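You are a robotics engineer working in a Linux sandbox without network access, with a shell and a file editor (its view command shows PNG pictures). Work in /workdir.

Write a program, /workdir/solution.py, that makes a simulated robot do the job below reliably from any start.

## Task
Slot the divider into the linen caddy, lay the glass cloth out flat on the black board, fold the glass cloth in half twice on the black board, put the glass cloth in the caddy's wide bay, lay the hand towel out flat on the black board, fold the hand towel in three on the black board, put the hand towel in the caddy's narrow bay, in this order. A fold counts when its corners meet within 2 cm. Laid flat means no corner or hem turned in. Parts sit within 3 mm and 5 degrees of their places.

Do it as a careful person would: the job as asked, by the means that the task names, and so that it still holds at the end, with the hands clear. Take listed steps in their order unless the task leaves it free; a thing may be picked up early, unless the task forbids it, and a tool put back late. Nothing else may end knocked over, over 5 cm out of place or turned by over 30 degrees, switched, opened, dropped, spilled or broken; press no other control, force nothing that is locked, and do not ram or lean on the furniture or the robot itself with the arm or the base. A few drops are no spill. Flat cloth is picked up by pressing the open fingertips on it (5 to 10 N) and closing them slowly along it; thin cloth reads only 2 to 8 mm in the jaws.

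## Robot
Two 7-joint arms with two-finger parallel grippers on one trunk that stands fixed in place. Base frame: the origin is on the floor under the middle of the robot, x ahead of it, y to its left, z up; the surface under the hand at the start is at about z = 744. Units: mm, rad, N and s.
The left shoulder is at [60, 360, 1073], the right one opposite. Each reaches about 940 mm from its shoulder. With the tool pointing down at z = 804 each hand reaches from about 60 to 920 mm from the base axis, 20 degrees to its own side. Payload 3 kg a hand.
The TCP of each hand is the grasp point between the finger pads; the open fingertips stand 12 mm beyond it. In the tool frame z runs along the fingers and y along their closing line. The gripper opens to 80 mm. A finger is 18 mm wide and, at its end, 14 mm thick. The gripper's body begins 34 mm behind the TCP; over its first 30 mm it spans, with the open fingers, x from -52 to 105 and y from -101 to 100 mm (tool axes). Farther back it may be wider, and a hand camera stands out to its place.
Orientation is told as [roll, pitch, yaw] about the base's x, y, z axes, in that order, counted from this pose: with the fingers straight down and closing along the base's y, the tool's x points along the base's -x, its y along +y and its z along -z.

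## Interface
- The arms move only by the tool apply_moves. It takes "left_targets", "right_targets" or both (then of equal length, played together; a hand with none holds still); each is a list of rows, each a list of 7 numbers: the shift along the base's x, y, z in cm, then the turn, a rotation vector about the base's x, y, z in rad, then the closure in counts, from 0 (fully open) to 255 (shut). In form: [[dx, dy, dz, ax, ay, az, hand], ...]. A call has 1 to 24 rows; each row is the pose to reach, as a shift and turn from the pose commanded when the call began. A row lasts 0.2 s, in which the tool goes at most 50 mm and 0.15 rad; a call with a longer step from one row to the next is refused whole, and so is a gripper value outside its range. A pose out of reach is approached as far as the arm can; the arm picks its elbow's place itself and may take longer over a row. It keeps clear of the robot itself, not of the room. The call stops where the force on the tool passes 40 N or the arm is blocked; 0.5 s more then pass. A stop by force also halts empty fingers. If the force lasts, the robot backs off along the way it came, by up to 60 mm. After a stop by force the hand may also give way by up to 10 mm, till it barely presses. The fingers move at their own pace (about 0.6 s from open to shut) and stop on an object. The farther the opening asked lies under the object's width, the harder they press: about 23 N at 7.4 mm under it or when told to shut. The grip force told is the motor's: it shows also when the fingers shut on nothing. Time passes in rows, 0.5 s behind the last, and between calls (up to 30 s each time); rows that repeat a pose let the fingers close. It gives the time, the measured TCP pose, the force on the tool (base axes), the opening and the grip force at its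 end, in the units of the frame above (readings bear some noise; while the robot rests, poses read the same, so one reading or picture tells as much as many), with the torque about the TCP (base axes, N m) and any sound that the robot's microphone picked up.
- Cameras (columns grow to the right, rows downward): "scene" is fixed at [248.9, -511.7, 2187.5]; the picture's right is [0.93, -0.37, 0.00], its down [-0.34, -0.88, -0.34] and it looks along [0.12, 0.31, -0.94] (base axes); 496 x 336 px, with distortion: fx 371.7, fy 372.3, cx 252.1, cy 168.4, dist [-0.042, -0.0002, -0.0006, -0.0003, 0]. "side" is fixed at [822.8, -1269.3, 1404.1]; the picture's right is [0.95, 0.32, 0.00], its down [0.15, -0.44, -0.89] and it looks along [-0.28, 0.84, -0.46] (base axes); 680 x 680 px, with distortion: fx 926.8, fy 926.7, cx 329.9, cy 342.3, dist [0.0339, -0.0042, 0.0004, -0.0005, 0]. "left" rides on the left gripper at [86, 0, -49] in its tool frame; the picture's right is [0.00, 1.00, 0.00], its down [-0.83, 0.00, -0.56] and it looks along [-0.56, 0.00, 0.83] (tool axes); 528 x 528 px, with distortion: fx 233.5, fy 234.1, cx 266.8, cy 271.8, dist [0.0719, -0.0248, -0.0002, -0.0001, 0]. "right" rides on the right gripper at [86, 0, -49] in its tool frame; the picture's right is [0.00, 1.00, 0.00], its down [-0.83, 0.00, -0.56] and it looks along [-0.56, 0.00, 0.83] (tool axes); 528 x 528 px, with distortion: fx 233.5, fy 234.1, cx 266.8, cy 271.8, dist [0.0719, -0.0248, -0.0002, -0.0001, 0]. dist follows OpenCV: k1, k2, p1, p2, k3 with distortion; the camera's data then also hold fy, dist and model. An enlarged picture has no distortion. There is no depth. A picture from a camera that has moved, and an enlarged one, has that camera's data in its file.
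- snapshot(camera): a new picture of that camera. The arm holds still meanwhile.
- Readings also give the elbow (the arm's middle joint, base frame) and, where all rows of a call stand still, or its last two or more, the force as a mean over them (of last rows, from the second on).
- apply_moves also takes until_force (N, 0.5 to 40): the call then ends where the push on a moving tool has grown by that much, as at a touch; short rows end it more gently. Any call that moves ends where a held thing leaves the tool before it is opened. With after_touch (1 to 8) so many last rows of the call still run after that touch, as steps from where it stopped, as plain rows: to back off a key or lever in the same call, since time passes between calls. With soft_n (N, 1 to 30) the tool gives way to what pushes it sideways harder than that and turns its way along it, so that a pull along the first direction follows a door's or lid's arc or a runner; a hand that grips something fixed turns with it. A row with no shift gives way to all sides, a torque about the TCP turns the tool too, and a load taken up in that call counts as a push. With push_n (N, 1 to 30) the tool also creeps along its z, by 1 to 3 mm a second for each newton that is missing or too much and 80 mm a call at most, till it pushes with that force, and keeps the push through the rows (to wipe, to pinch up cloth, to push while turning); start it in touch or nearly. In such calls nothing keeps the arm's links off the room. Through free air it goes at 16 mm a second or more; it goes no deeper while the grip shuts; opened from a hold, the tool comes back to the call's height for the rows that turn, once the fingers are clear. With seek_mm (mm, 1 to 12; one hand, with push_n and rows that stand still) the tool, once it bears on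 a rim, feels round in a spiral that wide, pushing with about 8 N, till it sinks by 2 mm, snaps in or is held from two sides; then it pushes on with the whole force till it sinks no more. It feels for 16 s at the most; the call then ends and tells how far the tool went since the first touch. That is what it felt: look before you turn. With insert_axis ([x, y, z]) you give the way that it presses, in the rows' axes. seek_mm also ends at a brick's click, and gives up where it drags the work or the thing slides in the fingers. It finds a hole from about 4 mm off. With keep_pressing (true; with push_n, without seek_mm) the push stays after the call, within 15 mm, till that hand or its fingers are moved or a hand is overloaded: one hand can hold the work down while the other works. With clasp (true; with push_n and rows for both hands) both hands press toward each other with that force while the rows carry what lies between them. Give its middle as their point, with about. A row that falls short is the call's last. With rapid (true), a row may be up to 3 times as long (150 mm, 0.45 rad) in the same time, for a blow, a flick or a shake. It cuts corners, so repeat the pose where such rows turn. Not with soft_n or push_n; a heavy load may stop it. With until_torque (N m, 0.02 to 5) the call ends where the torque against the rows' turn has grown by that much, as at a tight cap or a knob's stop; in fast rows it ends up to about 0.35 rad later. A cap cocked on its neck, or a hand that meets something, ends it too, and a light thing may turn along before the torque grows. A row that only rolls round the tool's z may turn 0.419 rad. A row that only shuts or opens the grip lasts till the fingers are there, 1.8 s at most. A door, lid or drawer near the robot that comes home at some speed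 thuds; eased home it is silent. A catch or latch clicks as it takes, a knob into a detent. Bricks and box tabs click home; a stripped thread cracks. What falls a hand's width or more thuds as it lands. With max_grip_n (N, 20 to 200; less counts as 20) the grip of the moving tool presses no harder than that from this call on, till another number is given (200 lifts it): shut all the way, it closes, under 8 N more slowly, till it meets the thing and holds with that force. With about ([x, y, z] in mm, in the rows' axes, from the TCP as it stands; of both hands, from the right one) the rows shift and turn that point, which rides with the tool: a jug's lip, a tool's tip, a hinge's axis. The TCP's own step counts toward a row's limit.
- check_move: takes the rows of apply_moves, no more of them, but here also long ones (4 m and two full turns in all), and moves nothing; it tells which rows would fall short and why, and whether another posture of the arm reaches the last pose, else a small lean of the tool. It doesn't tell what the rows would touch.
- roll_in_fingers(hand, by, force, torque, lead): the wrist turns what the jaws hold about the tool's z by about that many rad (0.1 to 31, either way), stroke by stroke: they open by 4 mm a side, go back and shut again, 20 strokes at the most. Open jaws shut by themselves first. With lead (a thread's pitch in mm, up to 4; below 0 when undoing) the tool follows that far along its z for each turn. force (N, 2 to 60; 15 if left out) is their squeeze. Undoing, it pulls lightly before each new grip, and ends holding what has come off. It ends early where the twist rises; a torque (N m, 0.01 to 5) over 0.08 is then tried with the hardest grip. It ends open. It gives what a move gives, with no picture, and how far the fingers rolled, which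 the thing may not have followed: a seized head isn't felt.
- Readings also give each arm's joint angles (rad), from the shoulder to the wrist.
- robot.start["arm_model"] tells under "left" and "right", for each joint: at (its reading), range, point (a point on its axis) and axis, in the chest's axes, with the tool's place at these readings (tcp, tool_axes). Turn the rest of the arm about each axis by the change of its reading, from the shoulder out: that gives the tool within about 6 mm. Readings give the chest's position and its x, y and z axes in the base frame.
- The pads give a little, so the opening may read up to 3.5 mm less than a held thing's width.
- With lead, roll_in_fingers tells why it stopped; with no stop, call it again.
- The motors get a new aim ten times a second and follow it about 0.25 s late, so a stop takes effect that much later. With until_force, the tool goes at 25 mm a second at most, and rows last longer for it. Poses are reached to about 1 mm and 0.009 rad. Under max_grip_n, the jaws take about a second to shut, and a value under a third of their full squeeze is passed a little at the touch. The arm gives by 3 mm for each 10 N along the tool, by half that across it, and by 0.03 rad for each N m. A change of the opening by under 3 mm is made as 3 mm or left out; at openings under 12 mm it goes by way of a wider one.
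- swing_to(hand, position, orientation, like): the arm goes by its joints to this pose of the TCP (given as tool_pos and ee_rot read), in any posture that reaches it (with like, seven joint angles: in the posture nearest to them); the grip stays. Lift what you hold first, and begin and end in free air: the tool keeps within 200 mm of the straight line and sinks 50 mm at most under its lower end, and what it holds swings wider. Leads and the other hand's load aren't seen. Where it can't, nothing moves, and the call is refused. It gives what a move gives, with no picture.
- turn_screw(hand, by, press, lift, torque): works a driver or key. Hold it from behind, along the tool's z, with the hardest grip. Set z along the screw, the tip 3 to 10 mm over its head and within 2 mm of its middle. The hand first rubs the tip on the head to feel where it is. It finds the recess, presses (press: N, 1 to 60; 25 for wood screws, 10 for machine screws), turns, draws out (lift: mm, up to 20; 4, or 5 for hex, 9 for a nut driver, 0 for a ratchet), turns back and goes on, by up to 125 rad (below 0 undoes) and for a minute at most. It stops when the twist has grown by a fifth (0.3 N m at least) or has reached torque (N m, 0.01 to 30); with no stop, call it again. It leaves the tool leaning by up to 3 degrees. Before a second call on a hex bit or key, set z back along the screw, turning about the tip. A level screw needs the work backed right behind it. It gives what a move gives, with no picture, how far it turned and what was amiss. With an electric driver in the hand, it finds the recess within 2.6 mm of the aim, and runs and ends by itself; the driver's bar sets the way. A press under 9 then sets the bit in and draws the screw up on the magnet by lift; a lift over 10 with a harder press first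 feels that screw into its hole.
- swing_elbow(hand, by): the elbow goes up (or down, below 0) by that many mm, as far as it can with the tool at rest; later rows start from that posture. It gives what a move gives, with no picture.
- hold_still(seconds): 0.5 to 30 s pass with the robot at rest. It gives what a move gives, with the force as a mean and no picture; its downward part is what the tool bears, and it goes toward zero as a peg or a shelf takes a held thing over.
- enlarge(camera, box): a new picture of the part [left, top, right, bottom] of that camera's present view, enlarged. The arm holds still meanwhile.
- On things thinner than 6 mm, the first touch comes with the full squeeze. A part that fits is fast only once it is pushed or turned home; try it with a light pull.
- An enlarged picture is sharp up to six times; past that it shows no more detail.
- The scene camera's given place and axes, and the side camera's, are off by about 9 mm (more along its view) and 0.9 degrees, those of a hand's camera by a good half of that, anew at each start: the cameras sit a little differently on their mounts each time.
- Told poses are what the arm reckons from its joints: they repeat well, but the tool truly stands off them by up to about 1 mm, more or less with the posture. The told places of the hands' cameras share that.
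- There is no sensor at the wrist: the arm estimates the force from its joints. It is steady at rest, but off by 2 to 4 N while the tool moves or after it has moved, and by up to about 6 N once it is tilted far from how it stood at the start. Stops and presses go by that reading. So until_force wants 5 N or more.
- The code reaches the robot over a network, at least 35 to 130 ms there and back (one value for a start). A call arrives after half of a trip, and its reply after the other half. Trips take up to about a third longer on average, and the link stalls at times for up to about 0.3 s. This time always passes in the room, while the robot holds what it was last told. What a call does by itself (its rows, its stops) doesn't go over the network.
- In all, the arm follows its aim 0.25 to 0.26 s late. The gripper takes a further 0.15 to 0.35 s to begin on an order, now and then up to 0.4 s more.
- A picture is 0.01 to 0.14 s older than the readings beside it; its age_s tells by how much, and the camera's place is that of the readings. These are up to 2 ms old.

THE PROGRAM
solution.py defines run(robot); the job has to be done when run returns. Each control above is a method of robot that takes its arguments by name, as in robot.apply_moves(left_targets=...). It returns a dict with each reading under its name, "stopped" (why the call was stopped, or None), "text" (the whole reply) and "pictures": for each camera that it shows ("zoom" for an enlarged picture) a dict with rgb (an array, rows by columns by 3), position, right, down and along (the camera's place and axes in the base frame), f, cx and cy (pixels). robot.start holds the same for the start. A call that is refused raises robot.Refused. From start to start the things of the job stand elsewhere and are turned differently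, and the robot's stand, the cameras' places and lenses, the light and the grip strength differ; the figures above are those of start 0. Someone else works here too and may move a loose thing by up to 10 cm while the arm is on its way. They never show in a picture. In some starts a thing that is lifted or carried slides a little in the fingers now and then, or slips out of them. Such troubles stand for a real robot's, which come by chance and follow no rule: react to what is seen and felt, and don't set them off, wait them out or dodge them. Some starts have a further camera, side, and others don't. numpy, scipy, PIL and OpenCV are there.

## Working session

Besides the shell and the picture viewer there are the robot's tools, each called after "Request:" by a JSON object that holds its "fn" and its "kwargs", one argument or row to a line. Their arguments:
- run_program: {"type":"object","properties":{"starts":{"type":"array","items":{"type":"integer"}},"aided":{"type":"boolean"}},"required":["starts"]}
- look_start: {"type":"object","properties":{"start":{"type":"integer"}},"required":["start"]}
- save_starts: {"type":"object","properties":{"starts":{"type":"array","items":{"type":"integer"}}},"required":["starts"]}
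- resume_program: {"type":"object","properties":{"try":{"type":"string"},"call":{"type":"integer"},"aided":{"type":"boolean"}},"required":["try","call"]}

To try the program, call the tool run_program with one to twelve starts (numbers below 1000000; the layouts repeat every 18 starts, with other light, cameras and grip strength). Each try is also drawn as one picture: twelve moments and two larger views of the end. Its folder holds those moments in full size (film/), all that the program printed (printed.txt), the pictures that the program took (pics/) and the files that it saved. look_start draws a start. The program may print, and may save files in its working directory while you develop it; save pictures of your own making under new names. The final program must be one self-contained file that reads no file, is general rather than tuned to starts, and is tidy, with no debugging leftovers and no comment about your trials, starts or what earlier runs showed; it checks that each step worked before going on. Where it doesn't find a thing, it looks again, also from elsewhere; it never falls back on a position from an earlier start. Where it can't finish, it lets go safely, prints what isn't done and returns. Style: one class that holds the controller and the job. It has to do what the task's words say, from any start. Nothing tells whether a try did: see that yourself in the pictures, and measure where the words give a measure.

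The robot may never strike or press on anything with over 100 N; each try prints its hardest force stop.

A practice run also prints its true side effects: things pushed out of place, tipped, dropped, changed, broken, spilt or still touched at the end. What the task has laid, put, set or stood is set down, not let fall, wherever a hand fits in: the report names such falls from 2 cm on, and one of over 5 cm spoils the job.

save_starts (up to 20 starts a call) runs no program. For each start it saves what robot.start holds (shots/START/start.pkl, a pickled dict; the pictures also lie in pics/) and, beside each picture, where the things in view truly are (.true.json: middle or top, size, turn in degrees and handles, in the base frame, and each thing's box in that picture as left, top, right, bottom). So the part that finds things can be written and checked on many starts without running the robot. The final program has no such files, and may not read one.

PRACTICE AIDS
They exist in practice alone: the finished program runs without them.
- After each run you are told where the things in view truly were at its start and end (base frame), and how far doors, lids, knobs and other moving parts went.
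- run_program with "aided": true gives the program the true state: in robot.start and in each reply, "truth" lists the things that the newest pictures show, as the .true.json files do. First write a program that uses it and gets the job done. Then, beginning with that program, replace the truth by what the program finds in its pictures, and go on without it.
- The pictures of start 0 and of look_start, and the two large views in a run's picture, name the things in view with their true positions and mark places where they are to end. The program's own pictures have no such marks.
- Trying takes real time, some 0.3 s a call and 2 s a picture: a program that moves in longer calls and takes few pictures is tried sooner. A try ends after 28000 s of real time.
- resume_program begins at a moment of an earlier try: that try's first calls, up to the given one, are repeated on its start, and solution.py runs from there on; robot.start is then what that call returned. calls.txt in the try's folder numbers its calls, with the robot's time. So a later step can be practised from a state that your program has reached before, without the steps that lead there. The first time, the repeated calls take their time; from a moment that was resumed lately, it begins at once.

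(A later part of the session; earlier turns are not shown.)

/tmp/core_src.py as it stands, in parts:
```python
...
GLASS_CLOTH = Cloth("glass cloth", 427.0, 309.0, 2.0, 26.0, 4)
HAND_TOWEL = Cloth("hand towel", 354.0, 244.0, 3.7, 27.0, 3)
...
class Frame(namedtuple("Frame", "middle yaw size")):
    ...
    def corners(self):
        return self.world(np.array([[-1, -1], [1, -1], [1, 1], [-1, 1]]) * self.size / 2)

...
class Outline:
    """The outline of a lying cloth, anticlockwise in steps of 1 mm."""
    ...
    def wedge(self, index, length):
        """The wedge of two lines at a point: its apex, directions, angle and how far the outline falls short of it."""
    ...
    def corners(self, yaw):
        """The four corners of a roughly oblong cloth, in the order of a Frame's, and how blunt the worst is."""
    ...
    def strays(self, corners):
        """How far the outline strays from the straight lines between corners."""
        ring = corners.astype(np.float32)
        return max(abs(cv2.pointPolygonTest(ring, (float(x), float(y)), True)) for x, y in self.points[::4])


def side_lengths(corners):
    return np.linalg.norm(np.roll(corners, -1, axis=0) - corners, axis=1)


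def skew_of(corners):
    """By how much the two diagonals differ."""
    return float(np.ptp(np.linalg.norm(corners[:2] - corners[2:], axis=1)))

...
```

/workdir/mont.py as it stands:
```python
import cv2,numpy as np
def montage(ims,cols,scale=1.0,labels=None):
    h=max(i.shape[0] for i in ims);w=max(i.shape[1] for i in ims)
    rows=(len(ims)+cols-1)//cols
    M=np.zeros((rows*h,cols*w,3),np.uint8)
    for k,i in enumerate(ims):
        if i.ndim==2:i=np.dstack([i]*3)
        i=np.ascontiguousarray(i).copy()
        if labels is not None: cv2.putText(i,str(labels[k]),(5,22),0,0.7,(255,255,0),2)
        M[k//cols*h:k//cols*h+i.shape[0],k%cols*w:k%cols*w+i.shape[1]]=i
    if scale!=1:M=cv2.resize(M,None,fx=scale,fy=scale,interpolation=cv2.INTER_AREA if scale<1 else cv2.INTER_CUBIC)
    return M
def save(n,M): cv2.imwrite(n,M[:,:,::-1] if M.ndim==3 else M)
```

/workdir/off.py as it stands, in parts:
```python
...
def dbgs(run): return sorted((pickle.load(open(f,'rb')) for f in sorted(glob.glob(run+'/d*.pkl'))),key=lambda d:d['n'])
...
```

```bash
cd /workdir; cat rv.py; rm -f view/a.png; python3 rv.py '103*' stowed 'name=="g"' 5 330 1.3; cat src/dev.py; cat exp/e21.py; ls exp
```

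```text
from off import *
# rv.py runglob tags filter COLS half_mm px_per_mm : rectified top views with true corners (numbered by height)
tiles=[];R=float(sys.argv[5]);k=float(sys.argv[6])
for run in sorted(glob.glob('runs/'+sys.argv[1])):
    D=dbgs(run)
    for i,d in enumerate(D):
        prev=D[i-1]['tag'];name=d['truth']['name'][0];layers=d.get('layers');st=int(run.split('start')[1].split('_')[0])
        if d['tag'] in sys.argv[2].split(',') and eval(sys.argv[3]):
            n=max(m for m in range(d['n']-4,d['n']+1) if os.path.exists(run+'/p%04d.pkl'%m));v,p=vw(run,n)
            C=np.array(d['truth']['own_corners'])
            F=Frame.around(d['outline']) if 'outline' in d else Frame(np.array(d['truth']['centre'][:2]),0.,np.ones(2))
            if 'outline' in d:
                F=F.facing(F.yaw+np.pi/2*np.argmax(F.size))
                if F.local(C.mean(0))[1]<0:F=F.facing(F.yaw+np.pi)
            t=np.arange(-R,R,1/k);ty=t[np.abs(t)<R*.8];g=F.middle+t[None,:,None]*F.axes[0]-ty[:,None,None]*F.axes[1]
            im=np.clip(v.colours(g,750.)*1.2,0,255).astype(np.uint8)[:,:,::-1].copy()
            for c in C:
                q=F.local(v.on_level(v.pixels(c[None,:2],c[2]),750.)[0]);cv2.circle(im,(int((q[0]+R)*k),int((-q[1]-ty[0])*k)),2,(0,255,0) if c[2]<747 else (255,0,0) if c[2]<758 else (255,0,255),-1)
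            cv2.putText(im,'%d:%d'%(st,d['n']),(2,12),0,.45,(0,255,255),1);tiles.append(im)
sheet(tiles,int(sys.argv[4]));print(len(tiles))
9

import time, pickle, traceback, json
SX=[565.0,598.6,427.3,406.1,672.8,473.4,507.5,462.2,483.9,519.6,600.4,652.7,624.2,567.9,403.9,617.8,408.6,547.0]
np.set_printoptions(precision=1,suppress=True,linewidth=200)
CAP=[1e9]
class Spy:
    def __init__(s,robot):
        s.r=robot;s.start=robot.start;s.Refused=robot.Refused;s.truth={};s.n=0;s.t0=time.time();s.t=robot.start.get('time_s',0);s.f=open('log.txt','w');s.g=open('texts.txt','w');s.last=robot.start;s.note(robot.start)
    def note(s,o):
        for x in o.get('truth') or []: s.truth[x['name']]=x
        if 'time_s' in o: s.t=o['time_s'];s.last=o
    def log(s,*a): print('[%d %.0f|%.0f]'%(s.n,s.t,time.time()-s.t0),*a,file=s.f,flush=True)
    def __getattr__(s,name):
        def call(**kw):
            if time.time()-s.t0>CAP[0]: raise TimeoutError
            o=getattr(s.r,name)(**kw);s.n+=1;s.note(o)
            print('#',s.n,name,{k:(v if 'targets' not in k else (len(v),np.round(v[-1],2).tolist())) for k,v in kw.items()},'\n',o['text'],file=s.g,flush=True)
            for n in('glass cloth','hand towel'):
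                if n in s.truth: print('T',n,s.truth[n]['own_corners'],file=s.g,flush=True)
            if o.get('stopped'): s.log('STOPPED',o['stopped'])
            for c,p in (o.get('pictures') or {}).items():
                q=dict(p);q['rgb']=cv2.imencode('.png',p['rgb'][:,:,::-1])[1]
                pickle.dump(dict(pic=q,cam=kw.get('camera'),truth=s.truth,state={k:v for k,v in s.last.items() if k not in('pictures','truth','text','arm_model')},extra=s.extra()),open('p%04d.pkl'%s.n,'wb'))
            return o
        return call
class Dev(LinenJob):
    def __init__(s,robot):
        spy=Spy(robot);spy.extra=lambda:{k:(tuple(v) if isinstance(v,tuple) else v) for k,v in vars(s).items() if k in('mount','board','caddy','table','slot','tint','heap')}
        if 'arm_model' not in robot.start:
            spy.start=dict(robot.hold_still(seconds=.5));spy.note(spy.start);spy.start['arm_model']={h:{'point':[[60,360*SIDE[h],0]]} for h in HANDS}
        super().__init__(spy);s.log=spy.log;s.T=spy.truth
        s.k=int(np.argmin(np.abs(np.array(SX)-spy.start['left_tool_pos'][0])))
    fine=False;pulls=(6.,6.);flipcost=.8;more=1.;tries=7;rounds=3;leeway=40;cur='glass cloth';sidepics=()
    def dbg(s,tag,**kw):
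        if tag in('tilted','opened','stroked'):
            if not s.fine:return
            s.robot.enlarge(camera='right',box=[264-130,375-130,264+130,375+130])
        t=s.T.get(s.cur)
        s.log('DBG',tag,{k:(round(v,2) if isinstance(v,float) else v) for k,v in kw.items() if k not in('outline','tips','nips','cloth','corners')},*( (np.array(t['own_corners']).astype(int).tolist(),t['lies_open']) if t else ()))
        pickle.dump(dict(tag=tag,n=s.robot.n,truth=t,**kw),open('d%04d_%s.pkl'%(s.robot.n,tag.replace(' ','_')),'wb'))
        if tag in s.sidepics:
            hs=[h for h in HANDS if s.opening[h]==0] or HANDS;c=np.mean([s.tcp(h) for h in hs],0)
            s.zoom(c-[0,0,(c[2]-BOARD_Z)/4],max(130,.6*(c[2]-BOARD_Z),np.linalg.norm(s.tcp(hs[0])-c)+50))
    def put_away(s,c): s.cur=c.name;return super().put_away(c)
    def restore(s):
        s.robot.snapshot(camera='scene');b=[v for k,v in s.T.items() if 'board' in k][0];b=np.array((b.get('top') or b.get('middle') or b.get('centre'))[:2])
        for k,v in min(CTXS,key=lambda c:np.linalg.norm(b-c['board'][0])).items():
            if isinstance(v,tuple): v=Frame(np.array(v[0]),v[1],np.array(v[2]))
            elif isinstance(v,dict): v={a:np.array(b) for a,b in v.items()}
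            setattr(s,k,v)
        s.tint=s.tint or {c:np.ones(3) for c in('left','right','scene')};s.slot=s.slot or 23.
        for h in HANDS:
            s.opening[h]=0. if s.width(h)<16 else s.width(h)
    def zoom(s,at,r=110,cam='side'):
        try:
            if not hasattr(s,'sv'): s.sv=View(s.robot.snapshot(camera=cam)['pictures'][cam])
            s.enlarged(cam,s.sv,np.array([at[:2],at[:2]]),np.array([at[2]-r*.6,at[2]+r*.3]),r)
        except Exception: pass
    def jaws(s,hs=HANDS,r=95):
        for h in hs: s.robot.enlarge(camera=h,box=[264-r,375-r,264+r,375+r])
    def own(s,n): return np.array(s.T[n]['own_corners'])
def run(robot):
    j=Exp(robot)
    try: j.main()
    except Exception: j.log('EXC',traceback.format_exc())
    j.log('END')
def _see(s,tag,pic=True):
    if not pic: s.robot.snapshot(camera='scene')
    else:
        hs=s.watch;c=np.mean([s.tcp(h) for h in hs],0);s.zoom(at_height(c,min(c[2],790)),70 if len(hs)==1 else np.linalg.norm(s.tcp(hs[0])-c)+30)
    s.dbg('see',what=tag,at=[fingertips(s.pose(h)).round() for h in HANDS])
Dev.see=_see;Dev.watch=HANDS
VAR=0
CAP[0]=3400
class Exp(Dev):
    sidepics=();tries=16;rounds=3;leeway=80
    def main(s):
        s.work()
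ctx.py
ctx19.txt
ctx27.txt
e10.py
e11.py
e12.py
e13.py
e14.py
e15.py
e16.py
e17.py
e18.py
e19.py
e20.py
e21.py
e22.py
e23.py
e24.py
e25.py
e26.py
e27.py
e28.py
e3.py
e30.py
e31.py
e32.py
e33.py
e34.py
e35.py
e4.py
e5.py
e6.py
e7.py
e8.py
e9.py
```

View /workdir/view/a.png

```text
read_image /workdir/view/a.png failed: ret.returncode=1, ret.stderr=b'convert: the picture is 4295x1374 pixels; each side may be at most 4096\n'
```

```bash
cd /workdir; rm -f view/a.png; python3 rv.py '103*' stowed 'name=="g"' 3 150 1.6
```

```text
9
```

View /workdir/view/a.png

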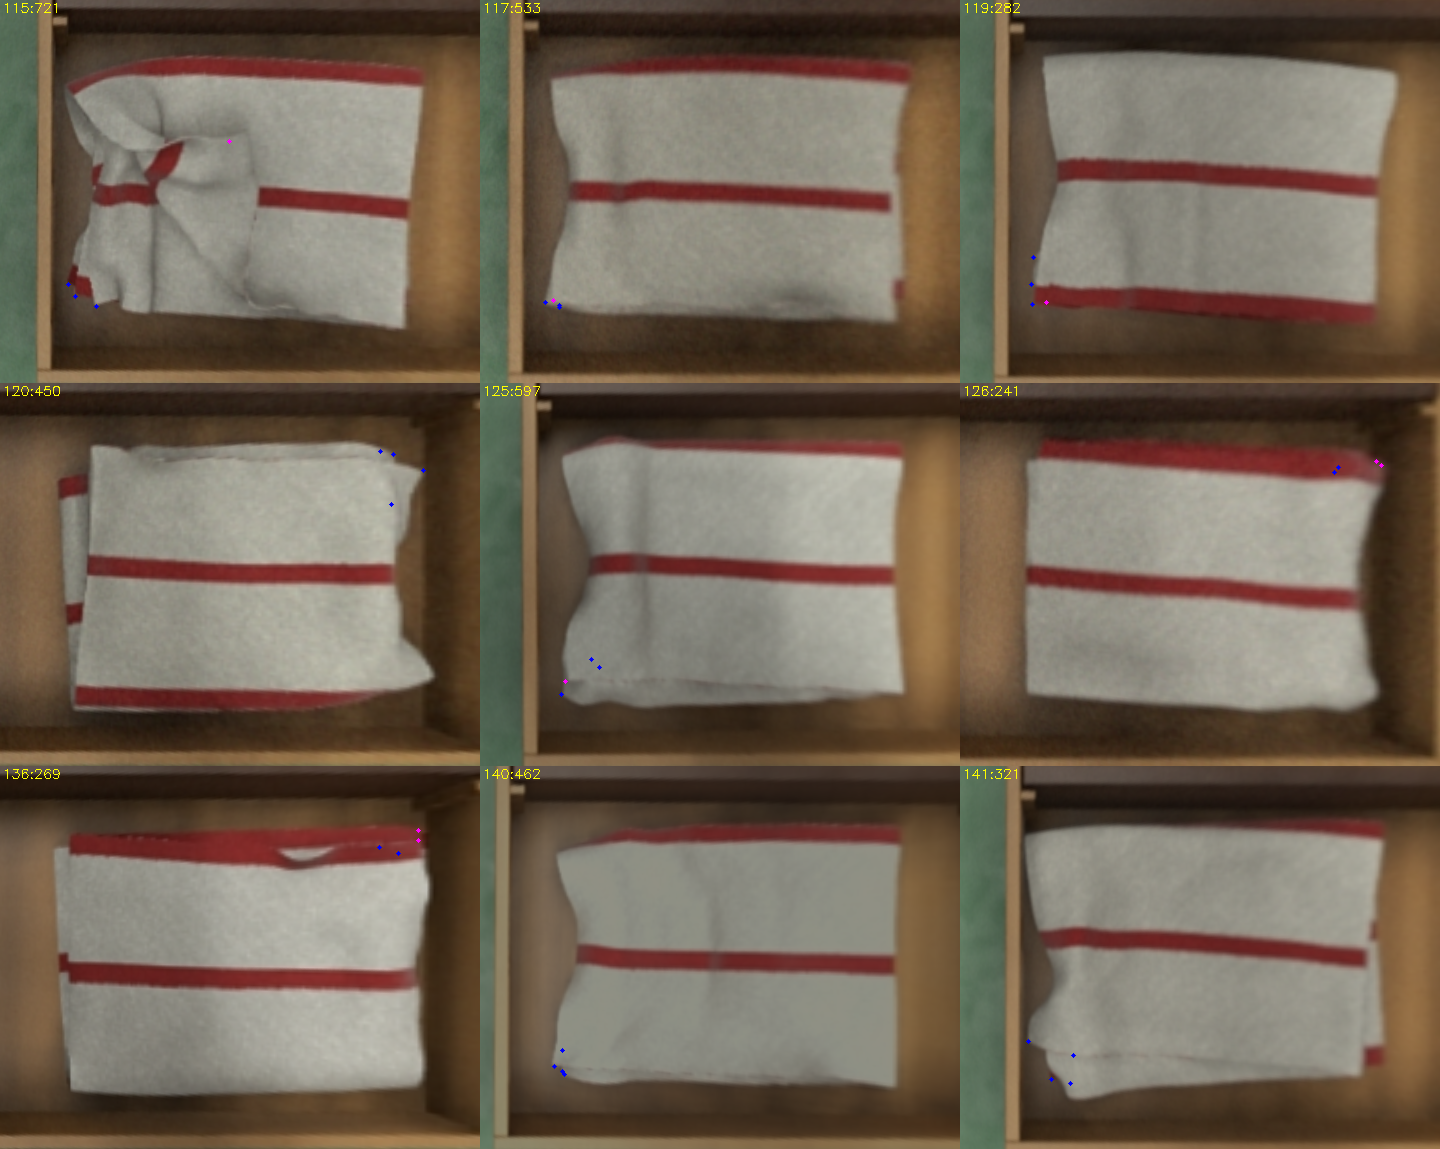

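```bash
cd /workdir; cat > f13.py <<'E'
from off import *
np.set_printoptions(precision=0,suppress=True,linewidth=220)
rows=[]
for run in sorted(sum((glob.glob('runs/'+a) for a in sys.argv[1].split(',')),[])):
    D=dbgs(run)
    for i,d in enumerate(D):
        if d['tag']!='look' or d['truth']['name'][0]!=sys.argv[2]: continue
        nx=[e for e in D[i+1:] if e['tag'] in('look','measured')]
        if not nx or nx[0]['tag']!='measured' or nx[0]['layers']!=2: continue
        cl=GLASS_CLOTH if sys.argv[2]=='g' else HAND_TOWEL
        o=Outline.__new__(Outline);o.points=d['outline'];c,b=o.corners(0.)
        bl=np.array([np.linalg.norm(o.points-a,axis=1).min() for a in c])
        # bluntness against a rectangle fitted to the edges' middles
        C=np.array(d['truth']['own_corners']);j=[np.argmin(np.linalg.norm(C[:,:2]-a,axis=1)) for a in c];C=C[j]
        ts=side_lengths(C[:,:2]);nom=np.roll([cl.long,cl.short]*2,int(ts[0]<ts[1]))
        ix=[int(np.argmin(np.linalg.norm(o.points-a,axis=1))) for a in c]
        b2=np.array([np.linalg.norm(o.points-o.wedge(k,110)[0],axis=1).min() for k in ix]);ap=np.array([o.wedge(k,110)[0] for k in ix])
        E=np.array(nx[0]['truth']['own_corners'])[j][:,:2];k=int(ts[0]<ts[1]);err=[np.linalg.norm(E[k]-E[k+1]),np.linalg.norm(E[k+2]-E[(k+3)%4])]
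        rows.append((bl.max(),'%s %4d'%(run[5:],d['n']),'bl',bl,'b2',b2,'seen',side_lengths(c)-nom,'true',ts-nom,'z',C[:,2]-744,'off',np.linalg.norm(C[:,:2]-ap,axis=1),'sk %.0f st %.0f'%(skew_of(c),o.strays(c)),'fold %.0f'%max(err)))
for r in sorted(rows,key=lambda r:r[0]): print('%.1f'%r[0],*r[1:])
E
python3 f13.py '101*,102*,103*' g | sed 's/\.\([] ]\)/\1/g; s/  */ /g; s/_start/:/'
```

```text
0.9 102:108 220 bl [1 1 1 1] b2 [3 3 1 2] seen [ 5 0 -13 5] true [ 6 -3 -18 2] z [ 1 1 15 9] off [2 2 4 5] sk 2 st 8 fold 5
1.3 103:140 349 bl [1 1 1 1] b2 [1 3 0 0] seen [-13 3 -2 -5] true [ -8 1 -5 -18] z [ 1 6 1 12] off [9 6 3 5] sk 1 st 9 fold 18
1.4 103:117 447 bl [1 1 1 1] b2 [0 1 1 0] seen [ 7 7 6 -1] true [ 1 4 -1 -4] z [10 8 11 6] off [3 4 7 1] sk 1 st 5 fold 16
1.6 101:97 110 bl [0 1 2 0] b2 [0 2 1 4] seen [10 8 -5 -7] true [ 8 8 -5 -4] z [1 4 1 4] off [2 5 2 5] sk 0 st 5 fold 11
2.2 102:118 253 bl [2 1 0 1] b2 [3 3 3 1] seen [9 6 6 1] true [ 1 -4 -2 -2] z [ 7 5 18 1] off [11 10 4 6] sk 4 st 5 fold 4
2.5 101:106 181 bl [0 1 2 1] b2 [1 4 2 1] seen [ 7 9 7 -3] true [5 6 3 1] z [6 2 4 7] off [1 4 3 4] sk 1 st 5 fold 17
2.8 102:124 206 bl [0 2 3 1] b2 [3 3 3 3] seen [7 6 9 7] true [-1 -1 5 1] z [12 9 4 1] off [7 9 6 3] sk 6 st 4 fold 5
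2.8 101:100 155 bl [3 1 0 1] b2 [3 0 3 1] seen [ 8 -13 2 4] true [ 2 -28 0 2] z [ 8 6 24 1] off [6 3 1 2] sk 6 st 10 fold 28
2.9 103:115 630 bl [3 2 1 1] b2 [ 2 2 15 3] seen [ 8 -12 7 3] true [ 0 -24 -9 -1] z [12 7 13 1] off [ 6 4 30 2] sk 14 st 15 fold 13
3.1 102:121 163 bl [1 1 3 1] b2 [3 3 2 0] seen [ 6 4 7 -5] true [ 5 3 4 -6] z [ 3 1 1 11] off [6 5 3 0] sk 12 st 6 fold 7
3.1 101:105 486 bl [2 3 0 0] b2 [2 4 4 2] seen [-12 -8 3 5] true [-10 -8 1 0] z [13 1 5 1] off [2 4 5 2] sk 7 st 12 fold 22
3.2 103:120 364 bl [3 1 2 1] b2 [3 1 5 2] seen [ 2 6 -1 0] true [-2 1 2 -2] z [11 5 1 1] off [5 1 7 3] sk 12 st 7 fold 7
3.4 103:110 270 bl [2 3 1 0] b2 [2 0 0 0] seen [11 6 5 2] true [ 5 1 4 -2] z [4 7 5 4] off [6 3 3 1] sk 3 st 5 fold 50
3.6 103:125 288 bl [3 4 1 3] b2 [3 3 2 2] seen [ 6 7 -4 3] true [-0 1 -5 -1] z [1 5 5 1] off [2 6 2 3] sk 17 st 5 fold 21
3.6 102:108 430 bl [2 1 1 4] b2 [2 2 1 4] seen [5 6 6 7] true [-2 4 5 2] z [10 10 4 1] off [4 1 2 4] sk 4 st 3 fold 7
3.6 101:102 168 bl [1 2 4 0] b2 [1 2 5 0] seen [ 5 -2 7 6] true [ 5 -2 -5 7] z [ 4 6 18 6] off [ 2 4 12 3] sk 5 st 4 fold 8
3.7 103:117 288 bl [0 1 4 2] b2 [1 1 5 3] seen [ 6 4 7 -1] true [ 7 -2 -3 -4] z [ 1 1 11 5] off [ 1 2 10 6] sk 1 st 5 fold 31
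3.7 102:111 143 bl [4 1 1 2] b2 [4 0 1 0] seen [ 3 7 2 -3] true [ 0 4 0 -9] z [ 1 3 9 12] off [4 2 3 4] sk 3 st 6 fold 13
3.8 102:114 533 bl [2 2 4 4] b2 [4 3 1 5] seen [12 -2 10 3] true [ 2 -2 4 -4] z [4 8 1 8] off [5 2 4 5] sk 5 st 9 fold 5
3.8 103:120 249 bl [4 3 3 1] b2 [5 3 0 2] seen [10 5 7 7] true [5 1 2 5] z [2 5 1 1] off [6 5 4 1] sk 8 st 4 fold 11
4.0 103:119 181 bl [0 1 1 4] b2 [0 3 1 3] seen [-1 6 2 5] true [-9 2 2 0] z [ 4 17 2 1] off [ 4 11 3 6] sk 6 st 7 fold 13
4.1 103:140 185 bl [4 3 4 0] b2 [0 4 0 2] seen [-12 3 5 -3] true [-28 -4 -1 -7] z [ 3 5 1 13] off [13 8 2 7] sk 8 st 5 fold 14
4.2 102:112 181 bl [2 4 1 0] b2 [1 5 2 2] seen [8 5 5 5] true [ 4 1 -1 2] z [ 1 1 1 13] off [3 7 4 1] sk 2 st 6 fold 14
4.6 101:99 216 bl [1 5 3 3] b2 [0 8 2 3] seen [ 5 -3 3 7] true [ 0 -16 -4 -0] z [ 6 1 5 11] off [ 1 12 4 7] sk 12 st 5 fold 8
4.8 101:92 188 bl [1 3 5 0] b2 [1 3 5 0] seen [ 2 -0 -10 0] true [ -0 -1 -14 1] z [10 1 1 1] off [2 3 8 1] sk 5 st 10 fold 15
4.9 102:109 173 bl [5 3 1 0] b2 [6 3 0 1] seen [6 8 9 9] true [3 4 3 2] z [1 1 7 6] off [5 3 5 4] sk 0 st 5 fold 4
4.9 103:141 235 bl [2 5 3 3] b2 [2 8 1 3] seen [ 1 -0 5 5] true [-4 -5 3 -3] z [ 6 12 1 7] off [2 9 3 6] sk 16 st 5 fold 5
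5.2 102:113 277 bl [2 5 1 3] b2 [1 4 7 3] seen [9 1 6 8] true [ 2 -3 5 1] z [12 1 1 4] off [5 4 7 5] sk 7 st 6 fold 18
5.2 102:122 130 bl [2 0 5 0] b2 [2 0 3 0] seen [ 4 1 6 10] true [-0 -4 3 5] z [11 7 1 7] off [7 5 2 1] sk 11 st 4 fold 6
5.3 103:136 181 bl [5 3 0 2] b2 [4 0 0 0] seen [-8 -6 7 1] true [-15 -8 4 -4] z [ 1 9 1 15] off [ 3 3 2 14] sk 12 st 13 fold 21
5.9 101:94 220 bl [1 2 6 3] b2 [1 3 4 3] seen [10 5 11 9] true [ 8 3 -1 1] z [ 9 1 1 19] off [ 3 1 4 12] sk 14 st 4 fold 6
5.9 102:123 241 bl [6 0 3 0] b2 [7 1 3 2] seen [ 8 11 2 2] true [ 1 7 1 -9] z [14 7 1 8] off [12 3 5 2] sk 2 st 4 fold 16
5.9 102:114 343 bl [0 6 2 2] b2 [2 7 1 2] seen [2 4 6 9] true [-0 -1 5 6] z [3 1 1 3] off [4 8 1 1] sk 1 st 4 fold 4
6.0 103:115 302 bl [1 5 2 6] b2 [ 1 11 0 8] seen [ 11 -11 3 -8] true [-10 -18 -6 -6] z [ 8 1 13 1] off [ 3 20 3 9] sk 0 st 11 fold 29
6.1 101:104 244 bl [6 3 1 2] b2 [4 4 1 3] seen [ 2 -7 5 11] true [-8 -2 1 3] z [ 1 1 10 1] off [ 5 11 4 2] sk 0 st 5 fold 13
6.3 103:129 529 bl [1 0 6 2] b2 [2 3 7 8] seen [ 2 -0 3 -0] true [ 2 -9 -9 2] z [ 1 4 20 17] off [ 3 2 12 12] sk 10 st 8 fold 15
6.5 103:129 257 bl [7 1 2 3] b2 [ 4 2 15 2] seen [ 4 -4 -3 7] true [ -0 -8 -14 0] z [ 1 7 25 1] off [ 4 3 24 2] sk 4 st 11 fold 45
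6.8 102:111 347 bl [2 7 2 0] b2 [ 3 12 2 2] seen [ 3 -2 5 3] true [ -5 -10 7 0] z [ 4 13 1 5] off [ 4 14 2 1] sk 16 st 6 fold 10
6.8 101:101 375 bl [4 7 1 6] b2 [ 5 11 3 7] seen [ 2 -4 11 -4] true [ -7 -18 -3 -9] z [ 1 5 12 1] off [ 5 21 6 12] sk 11 st 7 fold 25
7.2 102:113 641 bl [7 2 1 2] b2 [8 3 4 0] seen [ 7 -3 9 7] true [ -2 -13 4 1] z [ 1 12 15 1] off [9 7 8 2] sk 4 st 5 fold 7
7.5 102:111 606 bl [0 5 1 7] b2 [0 7 3 6] seen [0 5 9 0] true [-3 1 1 -7] z [ 9 9 11 1] off [4 8 1 6] sk 2 st 5 fold 9
7.6 102:114 184 bl [8 4 3 1] b2 [11 5 2 1] seen [ 1 -2 5 7] true [-6 -5 4 -7] z [13 1 1 3] off [16 6 2 2] sk 3 st 7 fold 23
7.7 103:125 508 bl [5 8 2 2] b2 [7 9 2 2] seen [9 2 7 5] true [-14 -1 -1 -1] z [ 1 15 7 9] off [ 6 17 8 5] sk 10 st 6 fold 12
7.8 102:116 163 bl [4 2 8 1] b2 [3 2 5 1] seen [ 5 6 8 -6] true [ 3 -5 3 -7] z [1 5 1 1] off [6 5 6 4] sk 6 st 7 fold 10
8.3 103:129 167 bl [2 8 2 8] b2 [3 8 9 8] seen [ 1 6 4 -7] true [ -4 -15 -9 -12] z [ 1 14 21 1] off [ 3 15 16 9] sk 4 st 9 fold 51
9.5 103:136 426 bl [ 6 10 2 0] b2 [9 6 3 3] seen [ 4 -6 7 -8] true [-20 -18 -3 -12] z [15 11 15 11] off [17 11 10 2] sk 1 st 11 fold 13
9.8 103:110 479 bl [10 2 3 1] b2 [9 1 4 3] seen [ 8 7 2 -2] true [ -8 1 -1 -20] z [20 9 1 10] off [19 5 4 5] sk 11 st 6 fold 65
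10.3 103:115 86 bl [ 1 2 10 2] b2 [ 2 3 10 0] seen [8 1 5 8] true [ 5 -8 -5 7] z [ 1 1 10 1] off [ 1 4 15 0] sk 1 st 7 fold 29
10.4 103:126 154 bl [ 0 10 2 2] b2 [ 1 10 3 2] seen [ 7 -2 -6 -2] true [-10 -9 -8 -1] z [5 1 1 1] off [ 4 15 6 2] sk 3 st 7 fold 18
```

```bash
cd /workdir; python3 - <<'E'
import re,glob,numpy as np
for r in sorted(glob.glob('runs/10[0-3]_*')+glob.glob('runs/9[0-9]_*')):
    try:t=open(r+'/texts.txt').read()
    except: continue
    k=0
    for p in re.split(r'(?m)^# ',t):
        m=re.search(r'(left|right) hand out of reach.*',p)
        if m and 'other arm' not in m.group(0):
            s=re.findall(r'short by ([\d.]+) mm and ([\d.]+)',m.group(0))
            if max(float(a) for a,b in s)<9: continue
            k+=1
            if k>2: continue
            h=m.group(1);pos=np.array(eval(re.search(h+r'_tool_pos: (.*)',p).group(1)));rot=re.search(h+r'_ee_rot: (.*)',p).group(1)
            print(r[5:],p.split()[0],h,pos.round(),rot,'r=%.0f'%np.hypot(pos[0]-60,pos[1]-(360 if h=='left' else -360)),re.search(r"\((\d+), \[",p).group(1),m.group(0)[58:190])
E
sed -n 1,200p src/d_look.py | grep -n "def "
```

```text
101_start104 234 right [ 318. -526.  869.] [-0.063, 0.081, 1.703] r=307 6  row 2 (row 2: the arm would meet the robot's body; short by 23.0 mm and 0.0 rad)
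101_start104 235 right [ 318. -526.  869.] [-0.063, 0.081, 1.703] r=306 5  row 1 (row 1: the arm would meet the robot's body; short by 22.0 mm and 0.0 rad)
101_start105 221 left [797. -45. 875.] [-0.009, -0.234, -0.465] r=841 9 row 1 (row 1: joint 4 at its end (1 is at the shoulder); short by 86.0 mm and 0.052 rad)
101_start105 223 left [797. -45. 875.] [-0.009, -0.234, -0.465] r=841 9 row 1 (row 1: joint 4 at its end (1 is at the shoulder); short by 92.0 mm and 0.052 rad)
102_start111 92 left [ 795. -101.  779.] [0.337, -0.217, -1.595] r=867 3 row 1 (row 1: joint 3 at its end (1 is at the shoulder); short by 28.0 mm and 0.0 rad)
102_start113 635 right [ 653.  -61. 1064.] [0.066, 0.232, 0.859] r=664 8  row 6 (row 6: joint 1 at its end (1 is at the shoulder); short by 13.0 mm and 0.035 rad)
102_start113 636 right [ 653.  -61. 1066.] [0.066, 0.232, 0.852] r=664 3  row 1 (row 1: joint 1 at its end (1 is at the shoulder); short by 12.0 mm and 0.035 rad)
102_start116 220 right [ 378. -318.  875.] [-0.3, -0.11, 1.539] r=321 3  row 3 (row 3: joint 5 at its end (1 is at the shoulder); short by 18.0 mm and 0.0 rad)
102_start124 281 right [ 355. -294.  832.] [-0.086, -0.08, 1.69] r=302 5  row 3 (row 3: the arm would meet the robot's body; short by 25.0 mm and 0.0 rad)
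102_start124 282 right [ 355. -294.  832.] [-0.084, -0.08, 1.689] r=302 3  row 1 (row 1: the arm would meet the robot's body; short by 25.0 mm and 0.0 rad)
103_start120 418 left [468. 130. 791.] [0.535, -0.077, -2.131] r=468 4 row 4 (row 4: joint 6 at its end (1 is at the shoulder); short by 9.0 mm and 0.0 rad)
103_start125 157 right [ 846. -170.  772.] [-0.032, -0.023, 1.115] r=808 3  row 1 (row 1: the arm is stretched; short by 22.0 mm and 0.0 rad)
103_start126 112 left [ 602.   29. 1078.] [-0.063, 0.264, -0.882] r=636 7 row 6 (row 6: joint 1 at its end (1 is at the shoulder); short by 30.0 mm and 0.087 rad)
103_start126 113 left [ 596.   26. 1086.] [-0.061, 0.264, -0.852] r=632 2 row 1 (row 1: joint 1 at its end (1 is at the shoulder); short by 21.0 mm and 0.052 rad)
103_start129 113 left [ 801. -114.  796.] [0.339, -0.344, -1.395] r=879 3 row 1 (row 1: the arm is stretched; short by 11.0 mm and 0.0 rad)
103_start129 637 left [ 801. -104.  795.] [0.33, -0.29, -1.458] r=874 3 row 1 (row 1: joint 3 at its end (1 is at the shoulder); short by 10.0 mm and 0.0 rad)
103_start136 237 left [445.  72. 790.] [0.538, -0.075, -2.07] r=481 4 row 3 (row 3: joint 6 at its end (1 is at the shoulder); short by 10.0 mm and 0.0 rad)
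103_start136 480 left [450.  77. 789.] [0.538, -0.075, -2.115] r=482 4 row 3 (row 3: joint 6 at its end (1 is at the shoulder); short by 10.0 mm and 0.0 rad)
103_start142 336 right [ 337. -432.  904.] [-0.047, 0.075, 1.614] r=286 9  row 9 (row 9: the arm would meet the robot's body; short by 15.0 mm and 0.052 rad)
103_start142 337 right [ 337. -432.  904.] [-0.047, 0.075, 1.613] r=286 1  row 1 (row 1: the arm would meet the robot's body; short by 14.0 mm and 0.052 rad)
4:    def picture(self, camera):
14:    def enlarged(self, camera, view, points, z, margin):
21:    def view_pose(self, hand, target, height, twists=(0.0, 0.5, -0.5)):
34:    def look(self, hand, target, height, twists=(0.0, 0.5, -0.5)):
38:    def overview(self):
42:    def find_workplace(self):
69:    def squared(caddy):
73:    def level(self, xy, margin=0.0):
77:    def hand_for(self, xy):
80:    def above(self, hand, frame, z, yaw=None):
86:    def look_along(self, hand, frame):
93:    def find_caddy(self):
108:    def find_cloth(self, cloth, near=None, height=470.0, layers=1):
```

```bash
cd /workdir; sed -n '/def hand_for/,$p' src/d_look.py; sed -n '/^class Frame/,/^class View/p' src/b1_view.py src/a_head.py | head -120; grep -n "TROUBLE\|slid\|STOPPED" runs/103_start129/log.txt runs/103_start110/log.txt | cut -c1-220
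```

```text
    def hand_for(self, xy):
        return min(HANDS, key=lambda hand: np.linalg.norm(xy - self.shoulder[hand][:2]))

    def above(self, hand, frame, z, yaw=None):
        """The pose over a thing's middle with the jaws across its first side, as near to a yaw as can be."""
        yaw = self.bearing(hand, frame.middle) - 0.5 * SIDE[hand] if yaw is None else yaw
        at = at_height(frame.middle, z)
        return Pose(at, min(self.yaws(hand, at, frame.yaw), key=lambda y: abs(y - yaw)), 80.0, self.lean_for(hand, at))

    def look_along(self, hand, frame):
        """A view from over a thing's first axis that shows both its ends."""
        pose = self.above(hand, frame, RIM_Z + 270)
        at = pose.at - at_height(50 * heading(pose.yaw), 0.0)
        self.travel({hand: pose._replace(at=at, lean=self.lean_for(hand, at))})
        return self.picture(hand)

    def find_caddy(self):
        """Measure the caddy from straight above; returns the view."""
        for attempt in range(5):
            view = self.look_along(self.hand_for(self.caddy.middle), self.caddy)
            caddy, support = fit_box(view, self.caddy, (110.0, 40.0, 10.0, 4.0), CADDY_LOOKS)
            self.log("caddy", caddy, support.tolist())
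            moved = np.linalg.norm(caddy.middle - self.caddy.middle)
            if support.max(axis=1).min() >= 10:
                self.caddy = caddy
                if moved < 25 and (support.min() >= 6 or attempt > 1):
                    return view
            else:
                self.caddy = self.squared(survey(self.overview())[2] or self.caddy)
        raise Trouble("the caddy isn't seen clearly")

    def find_cloth(self, cloth, near=None, height=470.0, layers=1):
        """The cloth's outline, seen from above by a hand; it is sought near a place first, then everywhere."""
        places = [near, None] + [self.table.world((x, y)) for y in (450, 0, -450) for x in (-120, 120)]
        for place in places[near is None:]:
            if place is None:
                rough = Outline.find(self.overview(), cloth, self.table, self.caddy)
                if rough is None:
                    continue
                place = rough.middle
            for rise in (0.0, 50.0, 90.0):
                hand = min(HANDS, key=lambda h: self.view_pose(h, place, height + rise)[1]
                           + 0.05 * np.linalg.norm(place - self.shoulder[h][:2]))
                view = self.look(hand, place, height + rise)
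                outline = Outline.find(view, cloth, self.table, self.caddy, layers)
                other = Outline.find(view, HAND_TOWEL, self.table, self.caddy) if cloth is GLASS_CLOTH else None
                if other and (other.whole or self.heap is None):
                    self.heap = Frame.around(other.points)
                if outline is None:
                    break
                place = Frame.around(outline.points).middle
                if outline.whole:
                    close = self.enlarged(hand, view, outline.points, BOARD_Z, 25.0)
                    return Outline.find(close, cloth, self.table, self.caddy, layers) or outline
        raise Trouble("the %s isn't seen" % cloth.name)
class Frame(namedtuple("Frame", "middle yaw size")):
    """A level rectangle: its middle, the direction of its first side, and its two side lengths."""

    @property
    def axes(self):
        return np.array([heading(self.yaw), normal_of(heading(self.yaw))])

    def world(self, local):
        return self.middle + np.asarray(local, float) @ self.axes

    def local(self, xy):
        return (np.asarray(xy, float)[..., :2] - self.middle) @ self.axes.T

    def corners(self):
        return self.world(np.array([[-1, -1], [1, -1], [1, 1], [-1, 1]]) * self.size / 2)

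    def outside(self, xy):
        """How far points lie outside the rectangle; below 0 inside."""
        return np.max(np.abs(self.local(xy)) - self.size / 2, axis=-1)

    def grown(self, by):
        return self._replace(size=self.size + by)

    def facing(self, yaw):
        """The same rectangle with the first side nearest to a direction."""
        quarters = round(wrap(yaw - self.yaw) / (np.pi / 2))
        return Frame(self.middle, wrap(self.yaw + quarters * np.pi / 2), self.size[::-1] if quarters % 2 else self.size)

    @staticmethod
    def through(corners):
        """The rectangle that comes nearest to four corners, given in the order of its own."""
        first, second = np.array([[-1, 1, 1, -1], [-1, -1, 1, 1]]) @ corners / 2
        return Frame(corners.mean(axis=0), angle_of(first - normal_of(second)), np.linalg.norm([first, second], axis=1))

    @staticmethod
    def around(points, yaw=0.0):
        middle, size, degrees = cv2.minAreaRect(np.asarray(points, np.float32))
        return Frame(np.array(middle), np.radians(degrees), np.array(size)).facing(yaw)


class View:
runs/103_start129/log.txt:28:[67 114|211] STOPPED stopped in row 3 (right hand): the force on the tool passed its limit at 40 N (the readings are from after the stop); the commanded pose is now the measured one
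runs/103_start129/log.txt:105:[209 401|1064] slid [ 580.6 -193.1  745.9] [-0.4 -1.1  8.2]
runs/103_start129/log.txt:107:[213 404|1073] TROUBLE the glass cloth isn't folded true
runs/103_start129/log.txt:143:[285 532|1443] TROUBLE the glass cloth isn't folded true
runs/103_start129/log.txt:237:[455 867|2278] slid [662.4  73.9 743.6] [ 1.  -0.6  3.3]
runs/103_start129/log.txt:259:[499 953|2508] slid [549.3  95.5 748. ] [ 1.1 -0.8  6.6]
runs/103_start129/log.txt:290:[560 1070|2796] slid [ 584.1 -192.5  746.4] [-0.1 -1.1  5.9]
runs/103_start129/log.txt:292:[564 1075|2808] TROUBLE the glass cloth isn't folded true
runs/103_start129/log.txt:295:[574 1093|2847] slid [518.4 109.5 752.6] [ 0.2 -1.3  5.8]
runs/103_start129/log.txt:345:[660 1266|3230] STOPPED stopped in row 3 (right hand): the force on the tool passed its limit at 40 N (the readings are from after the stop); the commanded pose is now the measured one
runs/103_start129/log.txt:354:[673 1303|3336] STOPPED stopped in row 3 (right hand): the force on the tool passed its limit at 40 N (the readings are from after the stop); the commanded pose is now the measured one
runs/103_start110/log.txt:53:[116 197|505] STOPPED stopped in row 6 (left hand): the force on the tool passed its limit at 40 N (the readings are from after the stop); the commanded pose is now the measured one
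runs/103_start110/log.txt:54:[117 198|507] STOPPED stopped in row 1 (left hand): the force on the tool passed its limit at 40 N (the readings are from after the stop); the commanded pose is now the measured one
runs/103_start110/log.txt:101:[196 358|1008] STOPPED stopped in row 18 (right hand): the force on the tool passed its limit at 40 N (the readings are from after the stop); the commanded pose is now the measured one
runs/103_start110/log.txt:162:[310 542|1500] slid [495.6   1.  745.9] [ 0.7 -0.4  5.3]
runs/103_start110/log.txt:181:[346 593|1628] TROUBLE the glass cloth isn't folded true
runs/103_start110/log.txt:260:[515 889|2454] TROUBLE the glass cloth isn't folded true
runs/103_start110/log.txt:313:[615 1086|2959] STOPPED stopped in row 3 (right hand): the force on the tool passed its limit at 40 N (the readings are from after the stop); the commanded pose is now the measured one
```

```bash
cd /workdir; python3 - <<'E'
import re
t=open('runs/103_start110/texts.txt').read()
for p in re.split(r'(?m)^# ',t):
    n=p.split(' ')[0]
    if n in('115','116','117','195','196'): print('#',' | '.join(l for l in p.split('\n') if re.match(r'\d|.*(tool_pos|ee_rot|t_force|stopp|T glass|other)',l))[:1000])
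E
grep -n "caddy" runs/103_start110/log.txt | cut -c1-160 | head -8; sed -n 48,56p runs/103_start110/log.txt | cut -c1-200; sed -n 95,103p runs/103_start110/log.txt | cut -c1-200
```

```text
# 115 apply_moves {'left_targets': (3, [0.0, -0.05, -6.19, 0.0, 0.0, 0.0, 5.0]), 'right_targets': (3, [-0.08, 0.19, -6.17, 0.0, 0.01, 0.0, 4.0])}  | left_tool_pos: [453.3, 449.0, 762.8] | left_ee_rot: [0.002, 0.002, -1.344] | left_force: [0.0, -0.5, 0.0] | right_tool_pos: [455.7, 35.1, 767.4] | right_ee_rot: [0.0, 0.005, -0.262] | right_force: [-0.6, -0.4, -0.1] | T glass cloth [[422.0, 25.0, 755.0], [403.0, 77.0, 745.0], [447.0, 477.0, 749.0], [421.0, 208.0, 745.0]]
# 116 apply_moves {'push_n': 7.5, 'left_targets': (7, [0.0, 0.0, 0.0, 0.0, 0.0, 0.0, 5.0]), 'right_targets': (7, [0.0, 0.0, 0.0, 0.0, 0.0, 0.0, 4.0])}  | left_tool_pos: [453.1, 448.8, 754.0] | left_ee_rot: [0.0, 0.002, -1.344] | left_force: [1.7, 0.7, 1.5] | right_tool_pos: [457.1, 36.4, 758.8] | right_ee_rot: [0.012, 0.004, -0.262] | right_force: [0.2, -0.1, 2.6] | stopped in row 6 (left hand): the force on the tool passed its limit at 40 N (the readings are from after the stop); the commanded pose is now the measured one | T glass cloth [[425.0, 21.0, 750.0], [404.0, 77.0, 745.0], [447.0, 477.0, 749.0], [421.0, 208.0, 745.0]]
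# 117 apply_moves {'push_n': 7.5, 'left_targets': (7, [0.0, 0.0, 0.0, 0.0, 0.0, 0.0, 5.0]), 'right_targets': (7, [0.0, 0.0, 0.0, 0.0, 0.0, 0.0, 4.0])}  | left_tool_pos: [453.5, 448.5, 752.1] | left_ee_rot: [0.0, 0.002, -1.346] | left_force: [0.0, -0.3, 1.9] | right_tool_pos: [456.7, 36.3, 759.2] | right_ee_rot: [0.01, 0.004, -0.262] | right_force: [0.0, -0.6, 1.1] | stopped in row 1 (left hand): the force on the tool passed its limit at 40 N (the readings are from after the stop); the commanded pose is now the measured one | T glass cloth [[425.0, 21.0, 749.0], [403.0, 77.0, 745.0], [447.0, 477.0, 749.0], [421.0, 208.0, 745.0]]
# 195 apply_moves {'left_targets': (18, [-0.87, 15.92, 28.08, 0.01, 0.01, -1.11, 255.0]), 'right_targets': (18, [-49.25, 10.84, 28.11, -0.02, 0.01, -1.1, 255.0])}  | left_tool_pos: [436.0, 372.7, 1066.2] | left_ee_rot: [0.003, -0.001, -2.674] | left_force: [0.1, 0.4, -0.2] | right_tool_pos: [234.6, -44.7, 1066.2] | right_ee_rot: [-0.004, 0.0, 1.839] | right_force: [0.6, -1.0, -0.2] | T glass cloth [[396.0, 252.0, 786.0], [443.0, 376.0, 1067.0], [253.0, 58.0, 873.0], [200.0, -15.0, 1011.0]]
# 196 apply_moves {'left_targets': (18, [37.37, -17.92, -29.38, 0.0, 0.0, -0.0, 255.0]), 'right_targets': (18, [37.36, -18.05, -29.38, -0.0, 0.0, -0.0, 255.0])}  | left_tool_pos: [789.6, 203.5, 786.5] | left_ee_rot: [-0.007, -0.005, -2.681] | left_force: [0.4, -0.2, -2.3] | right_tool_pos: [587.9, -215.0, 787.9] | right_ee_rot: [0.007, -0.007, 1.84] | right_force: [0.2, 0.4, -0.1] | stopped in row 18 (right hand): the force on the tool passed its limit at 40 N (the readings are from after the stop); the commanded pose is now the measured one | T glass cloth [[519.0, 207.0, 747.0], [797.0, 207.0, 788.0], [477.0, -37.0, 750.0], [541.0, -223.0, 754.0]]
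6:[20 31|45] caddy Frame(middle=array([ 430.9, -404.6]), yaw=np.float64(0.0015166539582766962), size=array([306., 374.])) [[25, 25], [20, 20]]
14:[38 60|93] caddy Frame(middle=array([ 431.9, -403.3]), yaw=np.float64(0.0020741114659452403), size=array([306., 374.])) [[25, 25], [20, 20]]
179:[343 590|1622] caddy Frame(middle=array([ 434.8, -424.5]), yaw=np.float64(-0.07120934375544882), size=array([306., 374.])) [[25, 25], [20, 20]]
[106 175|438] lifted [1.8]
[113 189|491] flat? [-159.5   30.7 -292.4   44.1] 10.088651392026122 18.163611732000604 58.156687359886476 0.4055149327009934 231.5283600550096
[113 189|491] DBG look {} [[422, 25, 755], [405, 75, 745], [447, 477, 749], [421, 208, 745]] 0.4
[113 189|491] option 0.2 [array([423.6,  21.7]), array([447.2, 480.4])] 527.0768444923377 1.0622757005187005
[113 189|491] DBG pair {} [[422, 25, 755], [405, 75, 745], [447, 477, 749], [421, 208, 745]] 0.4
[116 197|505] STOPPED stopped in row 6 (left hand): the force on the tool passed its limit at 40 N (the readings are from after the stop); the commanded pose is now the measured one
[117 198|507] STOPPED stopped in row 1 (left hand): the force on the tool passed its limit at 40 N (the readings are from after the stop); the commanded pose is now the measured one
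[118 200|514] felt {}
[119 203|529] pinched [('left', False, np.float64(1.0000479999359868), 2.0, 32.3, np.float64(-0.7)), ('right', False, np.float64(3.3011759807920953), 4.4, 35.9, np.float64(2.9))]
[188 337|955] option 0.2 [array([ 735.9, -166.1]), array([434.4, 225.3])] 527.0768444923377 0.8921467048511792
[188 337|955] DBG pair {} [[505, 119, 745], [435, 222, 754], [601, -30, 751], [697, -146, 745]] 0.46
[192 346|970] felt {'left': (np.float64(0.0), np.float64(1.6)), 'right': (np.float64(0.2), np.float64(2.1))}
[193 348|975] pinched [('left', True, np.float64(1.5026998908139149), 1.8, 36.1, np.float64(6.2)), ('right', True, np.float64(2.304757671472885), 1.8, 36.0, np.float64(7.1))]
[194 349|978] lifted [1.8, 1.8]
[195 354|993] DBG taut {} [[396, 252, 786], [443, 376, 1067], [253, 58, 873], [200, -15, 1011]] 0.2
[196 358|1008] STOPPED stopped in row 18 (right hand): the force on the tool passed its limit at 40 N (the readings are from after the stop); the commanded pose is now the measured one
[196 358|1008] laid Frame(middle=array([595.9,  38.6]), yaw=np.float64(-0.4485855531934539), size=array([309., 477.])) [(1.8, np.float64(0.008602301532999887)), (1.8, np.float64(0.009899454513327383))
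[203 364|1027] flat? [-233.4   47.1  -15.8    0.7] 65.95033058720264 2.267550191671252 50.61120681650543 0.6417198410183924 37.39079435548399
```

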